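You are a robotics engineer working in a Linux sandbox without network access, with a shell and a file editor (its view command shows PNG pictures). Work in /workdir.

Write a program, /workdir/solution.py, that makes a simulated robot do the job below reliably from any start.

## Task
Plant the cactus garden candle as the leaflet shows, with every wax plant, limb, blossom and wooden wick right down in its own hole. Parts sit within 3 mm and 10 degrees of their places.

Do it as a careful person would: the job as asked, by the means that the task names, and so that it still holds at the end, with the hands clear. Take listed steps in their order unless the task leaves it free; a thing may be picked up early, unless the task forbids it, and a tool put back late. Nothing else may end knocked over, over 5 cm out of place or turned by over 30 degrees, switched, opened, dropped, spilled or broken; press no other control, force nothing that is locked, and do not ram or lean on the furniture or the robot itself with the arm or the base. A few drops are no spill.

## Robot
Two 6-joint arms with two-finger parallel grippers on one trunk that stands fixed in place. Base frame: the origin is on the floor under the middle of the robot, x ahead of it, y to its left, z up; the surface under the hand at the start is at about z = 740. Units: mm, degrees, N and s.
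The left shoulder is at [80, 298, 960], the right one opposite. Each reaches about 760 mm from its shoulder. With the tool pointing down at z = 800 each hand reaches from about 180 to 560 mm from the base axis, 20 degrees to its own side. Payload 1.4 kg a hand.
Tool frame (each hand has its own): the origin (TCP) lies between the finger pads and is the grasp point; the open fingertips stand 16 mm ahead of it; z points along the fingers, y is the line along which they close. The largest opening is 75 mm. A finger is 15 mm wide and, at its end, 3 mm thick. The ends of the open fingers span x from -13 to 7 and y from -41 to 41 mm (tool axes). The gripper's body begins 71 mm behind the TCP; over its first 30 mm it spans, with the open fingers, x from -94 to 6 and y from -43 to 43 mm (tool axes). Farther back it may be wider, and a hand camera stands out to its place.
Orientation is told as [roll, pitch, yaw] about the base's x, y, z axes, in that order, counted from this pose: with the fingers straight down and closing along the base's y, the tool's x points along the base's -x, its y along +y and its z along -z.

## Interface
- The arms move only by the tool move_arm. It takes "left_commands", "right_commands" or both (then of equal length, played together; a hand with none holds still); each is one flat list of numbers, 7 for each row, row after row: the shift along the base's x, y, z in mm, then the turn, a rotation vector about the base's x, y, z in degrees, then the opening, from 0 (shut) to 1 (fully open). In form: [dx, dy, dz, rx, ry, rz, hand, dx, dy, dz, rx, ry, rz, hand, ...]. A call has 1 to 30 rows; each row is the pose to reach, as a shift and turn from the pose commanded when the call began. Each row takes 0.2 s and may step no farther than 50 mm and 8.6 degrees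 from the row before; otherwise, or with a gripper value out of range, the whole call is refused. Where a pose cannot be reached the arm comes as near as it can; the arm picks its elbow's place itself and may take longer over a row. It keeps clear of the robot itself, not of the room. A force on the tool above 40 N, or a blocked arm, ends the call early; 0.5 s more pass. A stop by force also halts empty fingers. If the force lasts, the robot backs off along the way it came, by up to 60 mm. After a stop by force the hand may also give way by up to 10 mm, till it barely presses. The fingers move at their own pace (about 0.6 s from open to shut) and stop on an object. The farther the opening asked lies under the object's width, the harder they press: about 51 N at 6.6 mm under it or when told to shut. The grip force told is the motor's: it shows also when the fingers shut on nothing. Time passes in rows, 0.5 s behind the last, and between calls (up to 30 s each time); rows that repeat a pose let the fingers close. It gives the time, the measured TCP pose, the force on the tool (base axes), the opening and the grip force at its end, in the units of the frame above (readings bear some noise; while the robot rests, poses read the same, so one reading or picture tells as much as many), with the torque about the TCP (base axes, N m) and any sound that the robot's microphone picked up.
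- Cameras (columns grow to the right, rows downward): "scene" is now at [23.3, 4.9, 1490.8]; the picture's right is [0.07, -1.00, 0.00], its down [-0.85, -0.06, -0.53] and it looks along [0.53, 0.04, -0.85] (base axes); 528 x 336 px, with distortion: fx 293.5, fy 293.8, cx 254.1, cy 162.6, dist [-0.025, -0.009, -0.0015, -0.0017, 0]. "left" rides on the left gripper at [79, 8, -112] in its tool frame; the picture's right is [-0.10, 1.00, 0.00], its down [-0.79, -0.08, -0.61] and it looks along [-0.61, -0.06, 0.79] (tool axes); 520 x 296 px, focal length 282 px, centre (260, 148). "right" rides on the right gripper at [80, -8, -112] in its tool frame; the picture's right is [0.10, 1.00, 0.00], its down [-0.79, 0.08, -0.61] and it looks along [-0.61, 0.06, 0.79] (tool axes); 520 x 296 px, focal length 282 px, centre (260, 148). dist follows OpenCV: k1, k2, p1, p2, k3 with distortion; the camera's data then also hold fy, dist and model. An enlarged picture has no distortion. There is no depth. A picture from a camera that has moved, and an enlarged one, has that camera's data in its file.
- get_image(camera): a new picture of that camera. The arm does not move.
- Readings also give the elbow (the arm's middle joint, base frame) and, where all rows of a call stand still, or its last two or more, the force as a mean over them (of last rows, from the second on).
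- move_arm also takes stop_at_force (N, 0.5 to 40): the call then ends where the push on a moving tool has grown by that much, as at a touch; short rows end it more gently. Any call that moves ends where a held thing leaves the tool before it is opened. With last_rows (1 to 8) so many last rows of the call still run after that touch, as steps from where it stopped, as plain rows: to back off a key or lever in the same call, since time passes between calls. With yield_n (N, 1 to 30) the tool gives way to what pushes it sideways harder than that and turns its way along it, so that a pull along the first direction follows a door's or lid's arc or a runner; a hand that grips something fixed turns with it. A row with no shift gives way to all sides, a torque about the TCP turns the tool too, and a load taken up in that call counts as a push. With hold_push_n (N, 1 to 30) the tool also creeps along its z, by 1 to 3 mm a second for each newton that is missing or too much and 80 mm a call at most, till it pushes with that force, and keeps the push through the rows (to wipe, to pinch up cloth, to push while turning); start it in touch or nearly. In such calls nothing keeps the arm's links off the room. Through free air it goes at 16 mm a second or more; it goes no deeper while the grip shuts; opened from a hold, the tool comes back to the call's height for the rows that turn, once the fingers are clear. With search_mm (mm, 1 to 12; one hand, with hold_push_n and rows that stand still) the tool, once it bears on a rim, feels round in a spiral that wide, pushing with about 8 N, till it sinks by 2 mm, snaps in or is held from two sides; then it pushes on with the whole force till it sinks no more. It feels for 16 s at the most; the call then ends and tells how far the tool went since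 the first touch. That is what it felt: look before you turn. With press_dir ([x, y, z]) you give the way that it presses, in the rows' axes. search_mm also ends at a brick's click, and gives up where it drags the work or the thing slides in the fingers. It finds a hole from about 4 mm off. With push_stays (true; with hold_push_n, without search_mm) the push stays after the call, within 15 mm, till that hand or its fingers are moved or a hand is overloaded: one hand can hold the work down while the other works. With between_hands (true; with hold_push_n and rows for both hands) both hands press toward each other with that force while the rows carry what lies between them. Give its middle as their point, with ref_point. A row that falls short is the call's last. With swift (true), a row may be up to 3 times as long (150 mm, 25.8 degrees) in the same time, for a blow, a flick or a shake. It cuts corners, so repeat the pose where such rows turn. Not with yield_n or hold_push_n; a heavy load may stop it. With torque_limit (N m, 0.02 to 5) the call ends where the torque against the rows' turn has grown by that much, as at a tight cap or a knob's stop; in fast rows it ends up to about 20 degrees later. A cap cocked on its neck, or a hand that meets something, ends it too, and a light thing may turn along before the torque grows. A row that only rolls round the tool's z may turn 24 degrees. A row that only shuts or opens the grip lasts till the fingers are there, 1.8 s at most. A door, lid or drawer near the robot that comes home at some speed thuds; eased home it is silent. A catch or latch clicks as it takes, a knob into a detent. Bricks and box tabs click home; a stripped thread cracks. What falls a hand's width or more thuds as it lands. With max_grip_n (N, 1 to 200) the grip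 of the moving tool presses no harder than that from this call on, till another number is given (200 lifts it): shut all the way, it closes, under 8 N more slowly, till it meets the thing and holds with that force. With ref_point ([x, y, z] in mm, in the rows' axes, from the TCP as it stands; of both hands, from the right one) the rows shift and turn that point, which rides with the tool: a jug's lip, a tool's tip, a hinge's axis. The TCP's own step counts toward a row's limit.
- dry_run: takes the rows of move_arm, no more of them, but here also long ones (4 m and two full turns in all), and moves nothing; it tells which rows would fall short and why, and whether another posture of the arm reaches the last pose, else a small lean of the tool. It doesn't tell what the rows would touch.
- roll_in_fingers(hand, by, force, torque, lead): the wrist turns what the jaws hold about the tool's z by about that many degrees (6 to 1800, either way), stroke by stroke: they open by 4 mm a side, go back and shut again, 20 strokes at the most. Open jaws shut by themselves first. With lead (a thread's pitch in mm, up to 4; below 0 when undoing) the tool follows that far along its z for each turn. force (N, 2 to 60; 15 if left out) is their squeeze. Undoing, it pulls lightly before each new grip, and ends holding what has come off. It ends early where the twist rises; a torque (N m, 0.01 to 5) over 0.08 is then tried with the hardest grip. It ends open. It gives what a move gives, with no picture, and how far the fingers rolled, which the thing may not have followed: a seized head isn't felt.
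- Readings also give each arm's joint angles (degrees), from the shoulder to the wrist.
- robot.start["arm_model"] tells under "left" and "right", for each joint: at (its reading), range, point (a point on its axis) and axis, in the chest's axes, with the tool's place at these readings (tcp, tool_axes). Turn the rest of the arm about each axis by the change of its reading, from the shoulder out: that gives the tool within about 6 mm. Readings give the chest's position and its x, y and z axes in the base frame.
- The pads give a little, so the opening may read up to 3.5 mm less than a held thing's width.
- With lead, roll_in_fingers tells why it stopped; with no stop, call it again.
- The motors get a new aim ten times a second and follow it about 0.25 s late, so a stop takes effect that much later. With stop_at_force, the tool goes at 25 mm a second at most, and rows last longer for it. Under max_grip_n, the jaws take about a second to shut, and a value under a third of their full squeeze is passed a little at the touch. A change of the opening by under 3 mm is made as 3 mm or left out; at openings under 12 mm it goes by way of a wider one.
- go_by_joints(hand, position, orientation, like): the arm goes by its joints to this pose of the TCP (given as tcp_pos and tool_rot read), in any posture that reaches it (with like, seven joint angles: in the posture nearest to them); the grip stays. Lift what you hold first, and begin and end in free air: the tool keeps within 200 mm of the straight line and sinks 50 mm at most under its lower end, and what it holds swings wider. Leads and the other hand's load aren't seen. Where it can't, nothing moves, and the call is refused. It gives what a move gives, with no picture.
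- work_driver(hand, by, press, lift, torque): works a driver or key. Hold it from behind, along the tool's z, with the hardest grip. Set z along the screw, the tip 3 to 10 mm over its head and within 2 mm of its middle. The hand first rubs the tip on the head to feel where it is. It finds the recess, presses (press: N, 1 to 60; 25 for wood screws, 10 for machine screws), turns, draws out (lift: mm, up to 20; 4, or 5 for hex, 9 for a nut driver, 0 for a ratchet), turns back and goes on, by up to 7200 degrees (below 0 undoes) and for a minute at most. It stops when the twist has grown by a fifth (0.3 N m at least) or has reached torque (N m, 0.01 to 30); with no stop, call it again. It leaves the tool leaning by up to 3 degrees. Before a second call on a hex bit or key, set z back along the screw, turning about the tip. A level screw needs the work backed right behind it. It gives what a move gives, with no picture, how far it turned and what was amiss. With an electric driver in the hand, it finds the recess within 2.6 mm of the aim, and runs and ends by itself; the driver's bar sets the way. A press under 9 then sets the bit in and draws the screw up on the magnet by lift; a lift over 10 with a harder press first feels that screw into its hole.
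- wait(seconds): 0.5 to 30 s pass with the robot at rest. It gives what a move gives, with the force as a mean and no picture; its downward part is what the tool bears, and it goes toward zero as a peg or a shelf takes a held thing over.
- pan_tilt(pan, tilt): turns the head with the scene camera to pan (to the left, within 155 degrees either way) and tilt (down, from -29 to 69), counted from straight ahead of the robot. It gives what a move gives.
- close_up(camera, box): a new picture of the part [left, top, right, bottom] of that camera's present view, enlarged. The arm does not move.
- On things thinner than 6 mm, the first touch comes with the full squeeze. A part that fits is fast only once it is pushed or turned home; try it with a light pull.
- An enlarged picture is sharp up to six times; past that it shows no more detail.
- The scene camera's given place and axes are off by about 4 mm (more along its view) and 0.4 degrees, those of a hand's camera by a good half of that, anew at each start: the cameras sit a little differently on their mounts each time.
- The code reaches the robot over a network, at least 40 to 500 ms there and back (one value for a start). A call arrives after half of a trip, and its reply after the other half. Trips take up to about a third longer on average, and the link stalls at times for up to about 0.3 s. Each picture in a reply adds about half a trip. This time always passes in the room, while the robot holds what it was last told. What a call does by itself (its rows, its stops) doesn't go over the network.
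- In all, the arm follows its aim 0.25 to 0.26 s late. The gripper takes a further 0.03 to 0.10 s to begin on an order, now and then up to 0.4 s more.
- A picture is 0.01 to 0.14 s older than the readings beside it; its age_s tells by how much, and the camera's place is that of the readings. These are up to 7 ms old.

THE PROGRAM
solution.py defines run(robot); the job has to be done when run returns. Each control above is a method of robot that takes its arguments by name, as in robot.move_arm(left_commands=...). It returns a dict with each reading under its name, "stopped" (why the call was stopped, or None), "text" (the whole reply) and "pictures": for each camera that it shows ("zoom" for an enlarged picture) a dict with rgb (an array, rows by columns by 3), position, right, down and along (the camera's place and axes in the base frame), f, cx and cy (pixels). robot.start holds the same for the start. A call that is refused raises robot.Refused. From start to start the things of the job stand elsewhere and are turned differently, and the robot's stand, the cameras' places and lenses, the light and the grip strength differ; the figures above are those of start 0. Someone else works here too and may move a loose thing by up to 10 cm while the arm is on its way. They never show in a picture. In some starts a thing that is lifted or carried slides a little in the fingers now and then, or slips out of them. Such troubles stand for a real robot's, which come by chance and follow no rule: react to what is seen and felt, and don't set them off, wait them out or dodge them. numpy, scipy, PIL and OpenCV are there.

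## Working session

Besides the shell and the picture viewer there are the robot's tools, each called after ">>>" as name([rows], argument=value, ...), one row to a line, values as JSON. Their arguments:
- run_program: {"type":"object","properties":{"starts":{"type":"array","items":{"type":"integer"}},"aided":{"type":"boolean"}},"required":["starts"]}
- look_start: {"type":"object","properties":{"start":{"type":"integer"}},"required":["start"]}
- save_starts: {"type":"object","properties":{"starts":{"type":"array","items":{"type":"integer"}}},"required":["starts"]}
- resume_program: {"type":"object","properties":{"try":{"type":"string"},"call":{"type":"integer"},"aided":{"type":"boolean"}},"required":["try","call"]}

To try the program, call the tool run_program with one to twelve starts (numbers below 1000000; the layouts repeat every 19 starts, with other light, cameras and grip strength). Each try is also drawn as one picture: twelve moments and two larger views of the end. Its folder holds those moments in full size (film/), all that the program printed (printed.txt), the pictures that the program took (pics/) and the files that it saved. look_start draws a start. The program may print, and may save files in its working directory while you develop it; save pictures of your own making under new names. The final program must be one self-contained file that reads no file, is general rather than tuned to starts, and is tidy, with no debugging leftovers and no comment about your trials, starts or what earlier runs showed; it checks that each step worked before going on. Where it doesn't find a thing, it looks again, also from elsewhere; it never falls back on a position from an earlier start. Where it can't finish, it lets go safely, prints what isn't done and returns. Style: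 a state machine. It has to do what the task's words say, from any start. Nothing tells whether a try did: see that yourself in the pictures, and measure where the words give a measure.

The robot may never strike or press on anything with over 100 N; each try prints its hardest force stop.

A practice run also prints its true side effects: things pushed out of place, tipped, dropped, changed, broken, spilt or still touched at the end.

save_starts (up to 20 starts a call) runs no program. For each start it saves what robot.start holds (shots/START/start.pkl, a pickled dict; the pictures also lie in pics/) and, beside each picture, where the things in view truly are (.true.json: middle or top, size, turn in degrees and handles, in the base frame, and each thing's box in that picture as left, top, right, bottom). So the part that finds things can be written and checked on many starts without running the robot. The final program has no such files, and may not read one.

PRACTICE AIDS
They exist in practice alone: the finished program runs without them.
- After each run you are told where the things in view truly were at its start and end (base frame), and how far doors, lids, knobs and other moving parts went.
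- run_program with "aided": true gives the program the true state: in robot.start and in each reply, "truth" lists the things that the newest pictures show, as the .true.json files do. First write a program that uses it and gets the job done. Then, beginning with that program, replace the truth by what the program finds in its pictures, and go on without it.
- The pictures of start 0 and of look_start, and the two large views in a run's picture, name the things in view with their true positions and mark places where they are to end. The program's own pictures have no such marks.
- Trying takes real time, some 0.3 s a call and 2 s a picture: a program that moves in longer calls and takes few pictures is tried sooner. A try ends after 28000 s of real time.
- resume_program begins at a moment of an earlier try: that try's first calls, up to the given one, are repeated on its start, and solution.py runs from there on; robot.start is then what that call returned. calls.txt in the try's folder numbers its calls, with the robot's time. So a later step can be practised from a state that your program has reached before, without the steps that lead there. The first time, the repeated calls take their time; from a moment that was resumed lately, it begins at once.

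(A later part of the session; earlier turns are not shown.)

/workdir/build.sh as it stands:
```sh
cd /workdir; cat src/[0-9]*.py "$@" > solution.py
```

>>> run_program(starts=[143,144,145,146,147,148,149,155])

```text
start 143: the program ran to its end; ended at 1778 s after 1322 calls; force stops 0; side effects: none; picture: runs/069_start143/film.png
truly, at the start (base frame, mm): large barrel cactus middle [653.0, 180.0, 777.0], turned -90.0 degrees; tall cactus trunk middle [698.0, 252.0, 762.0], turned -52.0 degrees; small barrel cactus middle [662.0, 387.0, 758.0], turned 106.0 degrees; large cactus pad middle [653.0, -220.0, 785.0], turned 0.0 degrees; cactus arm middle [560.0, -409.0, 757.0], turned 180.0 degrees; cactus arm middle [513.0, -118.0, 769.0], turned 5.0 degrees; small cactus pad middle [558.0, 175.0, 774.0], turned -90.0 degrees; small cactus pad middle [558.0, 250.0, 774.0], turned -90.0 degrees; pink blossom middle [512.0, 323.0, 760.0], turned 10.0 degrees; yellow blossom middle [518.0, -256.0, 760.0], turned 58.0 degrees; orange blossom middle [558.0, -295.0, 765.0], turned -90.0 degrees; purple rosette middle [384.0, -182.0, 754.0], turned -155.0 degrees; green rosette middle [429.0, 216.0, 762.0], turned -56.0 degrees; red rosette middle [439.0, -33.0, 763.0], turned -4.0 degrees; blue rosette middle [589.0, 331.0, 762.0], turned -81.0 degrees; white rosette middle [400.0, -273.0, 762.0], turned 19.0 degrees
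truly, at the end (base frame, mm): large barrel cactus middle [639.0, 78.0, 797.0], turned -100.0 degrees; tall cactus trunk middle [643.0, -15.0, 822.0], turned -91.0 degrees; small barrel cactus middle [581.0, 1.0, 792.0], turned 70.0 degrees; large cactus pad middle [643.0, -114.0, 805.0], turned -89.0 degrees; cactus arm middle [642.0, -46.0, 848.0], turned -63.0 degrees; cactus arm middle [644.0, 17.0, 836.0], turned 15.0 degrees; small cactus pad middle [643.0, -132.0, 847.0], turned -88.0 degrees; small cactus pad middle [642.0, -96.0, 847.0], turned 91.0 degrees; pink blossom middle [639.0, 78.0, 823.0], turned -7.0 degrees; yellow blossom middle [643.0, -15.0, 872.0], turned 85.0 degrees; orange blossom middle [581.0, 1.0, 813.0], turned 19.0 degrees; purple rosette middle [579.0, 92.0, 788.0], turned -123.0 degrees; green rosette middle [578.0, 48.0, 787.0], turned -73.0 degrees; red rosette middle [578.0, -48.0, 788.0], turned -15.0 degrees; blue rosette middle [579.0, -91.0, 787.0], turned -105.0 degrees; white rosette middle [579.0, -134.0, 787.0], turned 60.0 degrees
planted 18 missing [] real 1877 cpu 168 mem 448

start 144: the program ran to its end; ended at 1803 s after 1413 calls; force stops 0; side effects: none; picture: runs/069_start144/film.png
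truly, at the start (base frame, mm): large barrel cactus middle [608.0, 178.0, 772.0], turned 89.0 degrees; tall cactus trunk middle [398.0, 337.0, 762.0], turned 94.0 degrees; small barrel cactus middle [706.0, 352.0, 767.0], turned 98.0 degrees; large cactus pad middle [653.0, -220.0, 785.0], turned 0.0 degrees; cactus arm middle [389.0, -145.0, 760.0], turned 73.0 degrees; cactus arm middle [499.0, -188.0, 769.0], turned 148.0 degrees; small cactus pad middle [558.0, 175.0, 774.0], turned -90.0 degrees; small cactus pad middle [558.0, 250.0, 774.0], turned -90.0 degrees; pink blossom middle [575.0, 366.0, 760.0], turned 93.0 degrees; yellow blossom middle [534.0, -235.0, 760.0], turned 28.0 degrees; orange blossom middle [527.0, -310.0, 760.0], turned -40.0 degrees; purple rosette middle [399.0, -382.0, 763.0], turned 168.0 degrees; green rosette middle [405.0, 170.0, 762.0], turned -64.0 degrees; red rosette middle [419.0, 78.0, 763.0], turned -123.0 degrees; blue rosette middle [586.0, 326.0, 762.0], turned -91.0 degrees; white rosette middle [427.0, -220.0, 762.0], turned -120.0 degrees
truly, at the end (base frame, mm): large barrel cactus middle [638.0, 78.0, 797.0], turned 73.0 degrees; tall cactus trunk middle [643.0, -15.0, 822.0], turned -90.0 degrees; small barrel cactus middle [580.0, 0.0, 792.0], turned 102.0 degrees; large cactus pad middle [643.0, -114.0, 805.0], turned -90.0 degrees; cactus arm middle [643.0, -47.0, 848.0], turned 139.0 degrees; cactus arm middle [643.0, 17.0, 836.0], turned 138.0 degrees; small cactus pad middle [643.0, -132.0, 847.0], turned -89.0 degrees; small cactus pad middle [643.0, -96.0, 847.0], turned 89.0 degrees; pink blossom middle [638.0, 78.0, 823.0], turned 103.0 degrees; yellow blossom middle [643.0, -15.0, 872.0], turned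 48.0 degrees; orange blossom middle [581.0, 0.0, 813.0], turned -7.0 degrees; purple rosette middle [579.0, 92.0, 788.0], turned -136.0 degrees; green rosette middle [579.0, 48.0, 787.0], turned -75.0 degrees; red rosette middle [579.0, -48.0, 788.0], turned -135.0 degrees; blue rosette middle [579.0, -91.0, 787.0], turned -113.0 degrees; white rosette middle [578.0, -134.0, 787.0], turned -80.0 degrees
lime large pad insert it has not gone into its hole @ 450
planted 18 missing [] real 1876 cpu 181 mem 449

start 145: the program ran to its end; ended at 1835 s after 1427 calls; force stops 0; side effects: none; picture: runs/069_start145/film.png
truly, at the start (base frame, mm): large barrel cactus middle [553.0, 80.0, 777.0], turned -90.0 degrees; tall cactus trunk middle [570.0, 180.0, 764.0], turned -99.0 degrees; small barrel cactus middle [553.0, 230.0, 772.0], turned -90.0 degrees; large cactus pad middle [553.0, -320.0, 785.0], turned 0.0 degrees; cactus arm middle [420.0, -279.0, 769.0], turned 172.0 degrees; cactus arm middle [482.0, -439.0, 769.0], turned 51.0 degrees; small cactus pad middle [458.0, 75.0, 774.0], turned -90.0 degrees; small cactus pad middle [458.0, 150.0, 774.0], turned -90.0 degrees; pink blossom middle [379.0, 275.0, 760.0], turned 31.0 degrees; yellow blossom middle [415.0, -220.0, 760.0], turned 127.0 degrees; orange blossom middle [392.0, -413.0, 760.0], turned -121.0 degrees; purple rosette middle [313.0, -298.0, 763.0], turned -21.0 degrees; green rosette middle [302.0, -137.0, 762.0], turned 13.0 degrees; red rosette middle [314.0, 76.0, 763.0], turned 178.0 degrees; blue rosette middle [501.0, 270.0, 762.0], turned -154.0 degrees; white rosette middle [405.0, -104.0, 762.0], turned 88.0 degrees
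truly, at the end (base frame, mm): large barrel cactus middle [539.0, -22.0, 797.0], turned -102.0 degrees; tall cactus trunk middle [543.0, -115.0, 822.0], turned -90.0 degrees; small barrel cactus middle [481.0, -100.0, 792.0], turned -120.0 degrees; large cactus pad middle [543.0, -214.0, 805.0], turned -91.0 degrees; cactus arm middle [543.0, -83.0, 836.0], turned 127.0 degrees; cactus arm middle [543.0, -147.0, 848.0], turned 145.0 degrees; small cactus pad middle [542.0, -232.0, 847.0], turned -91.0 degrees; small cactus pad middle [543.0, -196.0, 847.0], turned 89.0 degrees; pink blossom middle [539.0, -23.0, 823.0], turned -3.0 degrees; yellow blossom middle [543.0, -115.0, 872.0], turned 141.0 degrees; orange blossom middle [480.0, -100.0, 813.0], turned -55.0 degrees; purple rosette middle [479.0, -8.0, 788.0], turned 5.0 degrees; green rosette middle [479.0, -52.0, 787.0], turned 35.0 degrees; red rosette middle [479.0, -148.0, 788.0], turned 80.0 degrees; blue rosette middle [479.0, -191.0, 787.0], turned -177.0 degrees; white rosette middle [479.0, -234.0, 787.0], turned 24.0 degrees
orange blossom insert it has not gone into its hole @ 1334
planted 18 missing [] real 1997 cpu 160 mem 441

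start 146: the program ran to its end; ended at 1680 s after 1342 calls; force stops 0; side effects: none; picture: runs/069_start146/film.png
truly, at the start (base frame, mm): large barrel cactus middle [544.0, 169.0, 772.0], turned -83.0 degrees; tall cactus trunk middle [646.0, 256.0, 762.0], turned 142.0 degrees; small barrel cactus middle [652.0, 370.0, 767.0], turned 66.0 degrees; large cactus pad middle [603.0, -220.0, 785.0], turned 0.0 degrees; cactus arm middle [414.0, -259.0, 757.0], turned -1.0 degrees; cactus arm middle [606.0, -251.0, 769.0], turned -80.0 degrees; small cactus pad middle [508.0, 175.0, 774.0], turned -90.0 degrees; small cactus pad middle [508.0, 250.0, 774.0], turned -90.0 degrees; pink blossom middle [461.0, 281.0, 760.0], turned 62.0 degrees; yellow blossom middle [440.0, -153.0, 760.0], turned -171.0 degrees; orange blossom middle [439.0, -314.0, 760.0], turned 93.0 degrees; purple rosette middle [486.0, -402.0, 763.0], turned 0.0 degrees; green rosette middle [378.0, -58.0, 762.0], turned 11.0 degrees; red rosette middle [459.0, 116.0, 763.0], turned 112.0 degrees; blue rosette middle [372.0, 83.0, 762.0], turned -32.0 degrees; white rosette middle [363.0, -289.0, 762.0], turned -22.0 degrees
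truly, at the end (base frame, mm): large barrel cactus middle [589.0, 78.0, 797.0], turned -37.0 degrees; tall cactus trunk middle [593.0, -15.0, 822.0], turned -91.0 degrees; small barrel cactus middle [531.0, 0.0, 792.0], turned 24.0 degrees; large cactus pad middle [593.0, -114.0, 805.0], turned -88.0 degrees; cactus arm middle [593.0, -47.0, 848.0], turned 57.0 degrees; cactus arm middle [594.0, 17.0, 836.0], turned -86.0 degrees; small cactus pad middle [593.0, -132.0, 847.0], turned -87.0 degrees; small cactus pad middle [592.0, -95.0, 847.0], turned 92.0 degrees; pink blossom middle [589.0, 78.0, 823.0], turned 40.0 degrees; yellow blossom middle [593.0, -15.0, 872.0], turned -164.0 degrees; orange blossom middle [531.0, 0.0, 813.0], turned 142.0 degrees; purple rosette middle [529.0, 92.0, 788.0], turned 29.0 degrees; green rosette middle [529.0, 48.0, 787.0], turned 31.0 degrees; red rosette middle [529.0, -48.0, 788.0], turned 94.0 degrees; blue rosette middle [529.0, -91.0, 787.0], turned -60.0 degrees; white rosette middle [529.0, -134.0, 787.0], turned 83.0 degrees
green large barrel pick it is not seen before the fingers @ 259
planted 18 missing [] real 1777 cpu 159 mem 444

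start 147: the program ran to its end; ended at 2375 s after 1485 calls; force stops 0; side effects: none; picture: runs/069_start147/film.png
truly, at the start (base frame, mm): large barrel cactus middle [683.0, 195.0, 771.0], turned -112.0 degrees; tall cactus trunk middle [442.0, 220.0, 764.0], turned 78.0 degrees; small barrel cactus middle [620.0, 330.0, 767.0], turned -165.0 degrees; large cactus pad middle [653.0, -220.0, 785.0], turned 0.0 degrees; cactus arm middle [604.0, -294.0, 757.0], turned 88.0 degrees; small cactus pad middle [558.0, 175.0, 774.0], turned -90.0 degrees; small cactus pad middle [558.0, 250.0, 774.0], turned -90.0 degrees; pink blossom middle [565.0, 384.0, 751.0], turned -154.0 degrees; yellow blossom middle [532.0, -209.0, 760.0], turned 66.0 degrees; orange blossom middle [542.0, -260.0, 760.0], turned -66.0 degrees; purple rosette middle [418.0, -140.0, 763.0], turned -150.0 degrees; green rosette middle [488.0, 26.0, 762.0], turned -40.0 degrees; red rosette middle [554.0, 283.0, 763.0], turned -114.0 degrees; blue rosette middle [498.0, 371.0, 762.0], turned 17.0 degrees; white rosette middle [474.0, -76.0, 762.0], turned -87.0 degrees; wooden wick middle [463.0, -295.0, 769.0], turned -90.0 degrees
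truly, at the end (base frame, mm): large barrel cactus middle [639.0, 78.0, 797.0], turned -119.0 degrees; tall cactus trunk middle [643.0, -15.0, 822.0], turned -90.0 degrees; small barrel cactus middle [580.0, 0.0, 792.0], turned -107.0 degrees; large cactus pad middle [643.0, -114.0, 805.0], turned -88.0 degrees; cactus arm middle [643.0, 17.0, 836.0], turned 43.0 degrees; cactus arm middle [643.0, -47.0, 848.0], turned 125.0 degrees; small cactus pad middle [643.0, -132.0, 847.0], turned -86.0 degrees; small cactus pad middle [642.0, -96.0, 847.0], turned 92.0 degrees; pink blossom middle [639.0, 78.0, 823.0], turned 177.0 degrees; yellow blossom middle [643.0, -15.0, 872.0], turned 86.0 degrees; orange blossom middle [580.0, 0.0, 813.0], turned -45.0 degrees; purple rosette middle [578.0, 92.0, 788.0], turned -141.0 degrees; green rosette middle [579.0, 48.0, 787.0], turned -37.0 degrees; red rosette middle [579.0, -48.0, 788.0], turned 136.0 degrees; blue rosette middle [579.0, -91.0, 787.0], turned -4.0 degrees; white rosette middle [579.0, -134.0, 787.0], turned -63.0 degrees
teal small barrel pick it is not seen before the fingers @ 589
planted 18 missing [] real 2240 cpu 171 mem 448

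start 148: the program ran to its end; ended at 1907 s after 1508 calls; force stops 0; side effects: none; picture: runs/069_start148/film.png
truly, at the start (base frame, mm): large barrel cactus middle [753.0, 126.0, 763.0], turned 128.0 degrees; tall cactus trunk middle [392.0, 256.0, 765.0], turned -84.0 degrees; small barrel cactus middle [603.0, 230.0, 772.0], turned -90.0 degrees; large cactus pad middle [603.0, -320.0, 785.0], turned 0.0 degrees; cactus arm middle [476.0, -365.0, 769.0], turned 63.0 degrees; cactus arm middle [616.0, -516.0, 769.0], turned 29.0 degrees; small cactus pad middle [508.0, 75.0, 774.0], turned -90.0 degrees; small cactus pad middle [508.0, 150.0, 774.0], turned -90.0 degrees; pink blossom middle [556.0, 176.0, 760.0], turned -21.0 degrees; yellow blossom middle [456.0, -277.0, 760.0], turned 135.0 degrees; orange blossom middle [548.0, -387.0, 760.0], turned 111.0 degrees; purple rosette middle [673.0, -494.0, 754.0], turned 148.0 degrees; green rosette middle [555.0, 286.0, 753.0], turned -16.0 degrees; red rosette middle [466.0, 173.0, 763.0], turned -161.0 degrees; blue rosette middle [337.0, 46.0, 753.0], turned 15.0 degrees; white rosette middle [378.0, -381.0, 762.0], turned 174.0 degrees
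truly, at the end (base frame, mm): large barrel cactus middle [589.0, -22.0, 797.0], turned -34.0 degrees; tall cactus trunk middle [593.0, -115.0, 822.0], turned -90.0 degrees; small barrel cactus middle [531.0, -100.0, 792.0], turned -111.0 degrees; large cactus pad middle [593.0, -214.0, 805.0], turned -89.0 degrees; cactus arm middle [593.0, -147.0, 848.0], turned 87.0 degrees; cactus arm middle [593.0, -83.0, 836.0], turned 36.0 degrees; small cactus pad middle [593.0, -196.0, 847.0], turned 91.0 degrees; small cactus pad middle [593.0, -233.0, 848.0], turned -89.0 degrees; pink blossom middle [590.0, -22.0, 823.0], turned -40.0 degrees; yellow blossom middle [593.0, -115.0, 872.0], turned 138.0 degrees; orange blossom middle [530.0, -100.0, 813.0], turned 155.0 degrees; purple rosette middle [529.0, -8.0, 788.0], turned 176.0 degrees; green rosette middle [529.0, -52.0, 787.0], turned -52.0 degrees; red rosette middle [529.0, -148.0, 788.0], turned 92.0 degrees; blue rosette middle [529.0, -191.0, 787.0], turned 36.0 degrees; white rosette middle [529.0, -233.0, 787.0], turned 136.0 degrees
planted 18 missing [] real 2121 cpu 207 mem 465

start 149: the program ran to its end; ended at 1844 s after 1530 calls; force stops 0; side effects: none; picture: runs/069_start149/film.png
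truly, at the start (base frame, mm): large barrel cactus middle [645.0, 271.0, 772.0], turned 89.0 degrees; tall cactus trunk middle [434.0, 121.0, 762.0], turned -4.0 degrees; small barrel cactus middle [660.0, 378.0, 767.0], turned 145.0 degrees; large cactus pad middle [603.0, -170.0, 785.0], turned 0.0 degrees; cactus arm middle [549.0, -288.0, 769.0], turned -101.0 degrees; cactus arm middle [574.0, -354.0, 769.0], turned 106.0 degrees; small cactus pad middle [508.0, 225.0, 774.0], turned -90.0 degrees; small cactus pad middle [508.0, 300.0, 774.0], turned -90.0 degrees; pink blossom middle [468.0, 404.0, 760.0], turned -33.0 degrees; yellow blossom middle [447.0, -221.0, 760.0], turned 107.0 degrees; orange blossom middle [475.0, -267.0, 760.0], turned -22.0 degrees; purple rosette middle [335.0, -349.0, 754.0], turned -70.0 degrees; green rosette middle [411.0, 63.0, 762.0], turned 14.0 degrees; red rosette middle [335.0, 373.0, 754.0], turned -139.0 degrees; blue rosette middle [441.0, 288.0, 760.0], turned 137.0 degrees; white rosette middle [472.0, -319.0, 762.0], turned -178.0 degrees
truly, at the end (base frame, mm): large barrel cactus middle [589.0, 128.0, 797.0], turned 67.0 degrees; tall cactus trunk middle [593.0, 35.0, 822.0], turned -89.0 degrees; small barrel cactus middle [531.0, 50.0, 792.0], turned 108.0 degrees; large cactus pad middle [593.0, -64.0, 805.0], turned -91.0 degrees; cactus arm middle [594.0, 3.0, 848.0], turned -71.0 degrees; cactus arm middle [593.0, 67.0, 836.0], turned 85.0 degrees; small cactus pad middle [592.0, -82.0, 847.0], turned -91.0 degrees; small cactus pad middle [593.0, -46.0, 847.0], turned 88.0 degrees; pink blossom middle [589.0, 127.0, 823.0], turned -64.0 degrees; yellow blossom middle [594.0, 35.0, 872.0], turned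 129.0 degrees; orange blossom middle [530.0, 50.0, 813.0], turned -167.0 degrees; purple rosette middle [529.0, 142.0, 788.0], turned 10.0 degrees; green rosette middle [529.0, 98.0, 787.0], turned 25.0 degrees; red rosette middle [529.0, 2.0, 788.0], turned -174.0 degrees; blue rosette middle [529.0, -41.0, 787.0], turned 137.0 degrees; white rosette middle [529.0, -84.0, 787.0], turned -128.0 degrees
lime small pad hand_over the fingers have not closed on it @ 1155
orange blossom pick it is not seen before the fingers @ 1368
planted 18 missing [] real 2051 cpu 173 mem 453

start 155: the program ran to its end; ended at 2103 s after 1405 calls; force stops 0; side effects: none; picture: runs/069_start155/film.png
truly, at the start (base frame, mm): large barrel cactus middle [760.0, 214.0, 763.0], turned 134.0 degrees; tall cactus trunk middle [560.0, 291.0, 763.0], turned 51.0 degrees; small barrel cactus middle [798.0, 313.0, 756.0], turned -163.0 degrees; large cactus pad middle [653.0, -220.0, 785.0], turned 0.0 degrees; cactus arm middle [500.0, -359.0, 769.0], turned -113.0 degrees; cactus arm middle [490.0, -150.0, 769.0], turned 168.0 degrees; small cactus pad middle [558.0, 175.0, 774.0], turned -90.0 degrees; small cactus pad middle [558.0, 250.0, 774.0], turned -90.0 degrees; pink blossom middle [525.0, 249.0, 760.0], turned -128.0 degrees; yellow blossom middle [601.0, -209.0, 760.0], turned -59.0 degrees; orange blossom middle [612.0, -277.0, 760.0], turned 66.0 degrees; purple rosette middle [415.0, -199.0, 763.0], turned 35.0 degrees; green rosette middle [702.0, 388.0, 753.0], turned 60.0 degrees; red rosette middle [394.0, 170.0, 763.0], turned -71.0 degrees; blue rosette middle [555.0, 376.0, 762.0], turned 178.0 degrees; white rosette middle [396.0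, 38.0, 762.0], turned 111.0 degrees
truly, at the end (base frame, mm): large barrel cactus middle [639.0, 78.0, 797.0], turned 145.0 degrees; tall cactus trunk middle [643.0, -15.0, 822.0], turned -91.0 degrees; small barrel cactus middle [581.0, 0.0, 792.0], turned -168.0 degrees; large cactus pad middle [643.0, -114.0, 805.0], turned -89.0 degrees; cactus arm middle [642.0, -47.0, 848.0], turned -81.0 degrees; cactus arm middle [643.0, 17.0, 836.0], turned 146.0 degrees; small cactus pad middle [643.0, -132.0, 847.0], turned -88.0 degrees; small cactus pad middle [642.0, -96.0, 847.0], turned 91.0 degrees; pink blossom middle [639.0, 77.0, 823.0], turned 112.0 degrees; yellow blossom middle [643.0, -15.0, 872.0], turned -68.0 degrees; orange blossom middle [581.0, 0.0, 813.0], turned 91.0 degrees; purple rosette middle [579.0, 92.0, 788.0], turned 59.0 degrees; green rosette middle [579.0, 48.0, 787.0], turned 13.0 degrees; red rosette middle [579.0, -48.0, 788.0], turned -106.0 degrees; blue rosette middle [579.0, -91.0, 787.0], turned 153.0 degrees; white rosette middle [579.0, -134.0, 787.0], turned 111.0 degrees
planted 18 missing [] real 2059 cpu 192 mem 468
```

```bash
cd /workdir && export OMP_NUM_THREADS=1 && python tmp/s3.py 069 2>&1 | cut -c1-260; cat src/75_goals.py
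```

```text
069_start143 
069_start144 pad/lime insert@435: it has not gone into its h | SET_DOWN | found arm 142 off z758 m0.98 @947 | pad/lime cost 18.7
069_start145 blossom/orange insert@1320: it has not gone into its h
069_start146 vain1 | barrel/green pick@251: it is not seen before the  | found barrel 0 off z771 m0.83 @260
069_start147 barrel/teal pick@581: it is not seen before the  | found barrel 61 off z756 m0.76 @590
069_start148 low green large barrel 0.67 | pad/lime cost 18.4
069_start149 pad/lime cost 19.7 | pad/lime hand_over@1138: the fingers have not close | blossom/orange pick@1361: it is not seen before the  | ?orange | found blossom 77 off z761 m1.23 @1369
069_start155 barrel/teal cost 27.5 | ?pink | found blossom 63 off z756 m0.92 @1038


# ------------------------------------------------------------------ the job
@dataclass(eq=False)
class Goal:
    """A hole that the leaflet shows a part in: in the trough, or on the part of another goal."""
    step: int
    name: str
    place: np.ndarray
    carrier: object = None
    part: Part = None
    failures: float = 0

    def ready(self):
        return not self.carrier or self.carrier.part is not None and self.carrier.part.pose is not None

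    @property
    def kind(self):
        return self.name.split(" ", 1)[1]

    def poses(self):
        """The pose that the leaflet shows and, at a cost, one that looks the same."""
        pose = self.carrier.part.pose @ self.place if self.carrier else self.place
        return [(pose, 0.0)] + [(pose @ SPINS[2][1], 25.0)] * (SYMMETRY[self.kind] == 2)

    def holds(self, pose, distance, degrees):
        return pose is not None and self.ready() and same_place(self.kind, pose, self.poses()[0][0], distance, degrees)


def leaflet_goals():
    """The leaflet's steps: the cacti and wicks, then the rosettes, then the limbs and blossoms."""
    def in_trough(step, name, hole):
        return Goal(step, name, frame(axis_turn(2, -90), (*TROUGH_HOLES[hole][:2], WAX)))

    def on(carrier, name, x, z, yaw=0):
        return Goal(4, name, frame(axis_turn(2, yaw), (x, 0, z)), carrier)

    barrel, trunk, pad, _, _, small = first = [in_trough(2, name, hole) for name, hole in (
        ("green large barrel", "large barrel"), ("green trunk", "trunk"), ("lime large pad", "large pad"),
        ("brown wick", "left wick"), ("brown wick", "right wick"), ("teal small barrel", "small barrel"))]
    rosettes = [in_trough(3, f"{colour} {kind}", colour + " rosette") for kind, colour in KIT if "rose" in kind]
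    return first + rosettes + [on(trunk, "green arm", -32, 41), on(trunk, "green arm", 32, 53),
                               on(pad, "lime small pad", -12.5, 53, 180), on(pad, "lime small pad", 12.5, 53),
                               on(trunk, "yellow blossom", 0, 87), on(barrel, "pink blossom", 0, 38),
                               on(small, "orange blossom", 0, 28)]
```

View /workdir/runs/069_start155/film.png

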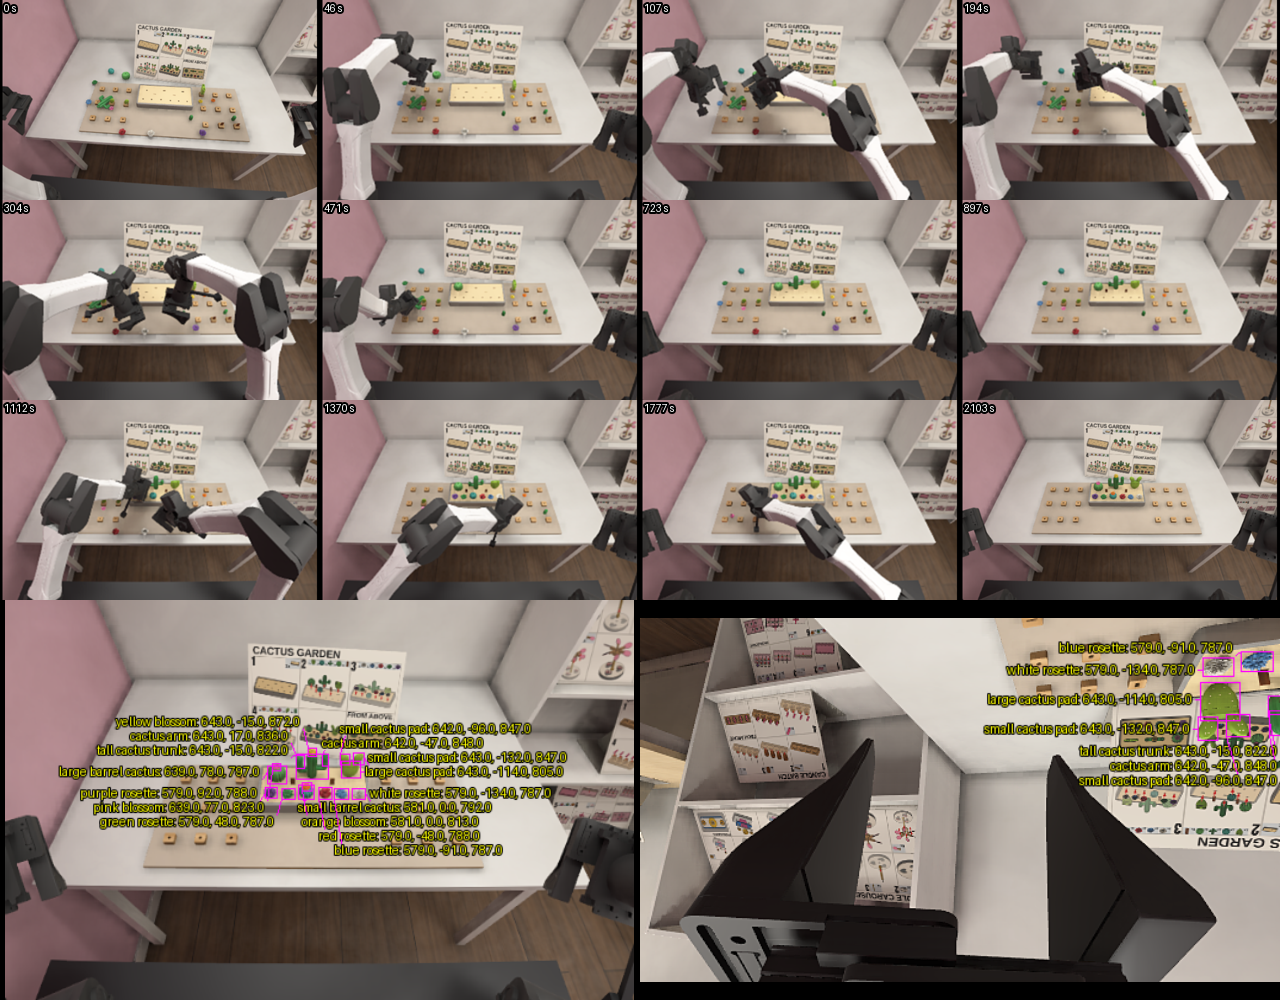

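```bash
cd /workdir && sh build.sh && python tmp/unused.py; wc solution.py; cp solution.py tmp/final_v2.py; grep -n "open(\|pickle\|import " solution.py
```

```text
unused top run
undefined []
2657 lines; long: [(1772, 131)]
[(1262, '"""Joints for true tool frames, and the degrees that they keep from their ends, both as read and in truth."""'), (2372, 'print(f"{self.part or \'Getting ready\'}: {trouble}")'), (2377, 'print(f"Not done: the {goal.name} is not planted.")'), (2511, 'print(f"{self.part}: planted")')]
  2656  17316 139599 solution.py
8:import re
9:from contextlib import suppress
10:from dataclasses import dataclass
11:from functools import cache, cached_property
13:import cv2
14:import numpy as np
15:from scipy import ndimage
16:from scipy.sparse.csgraph import dijkstra
17:from scipy.spatial import ConvexHull, cKDTree
18:from scipy.spatial.distance import cdist
19:from scipy.spatial.transform import Rotation
```

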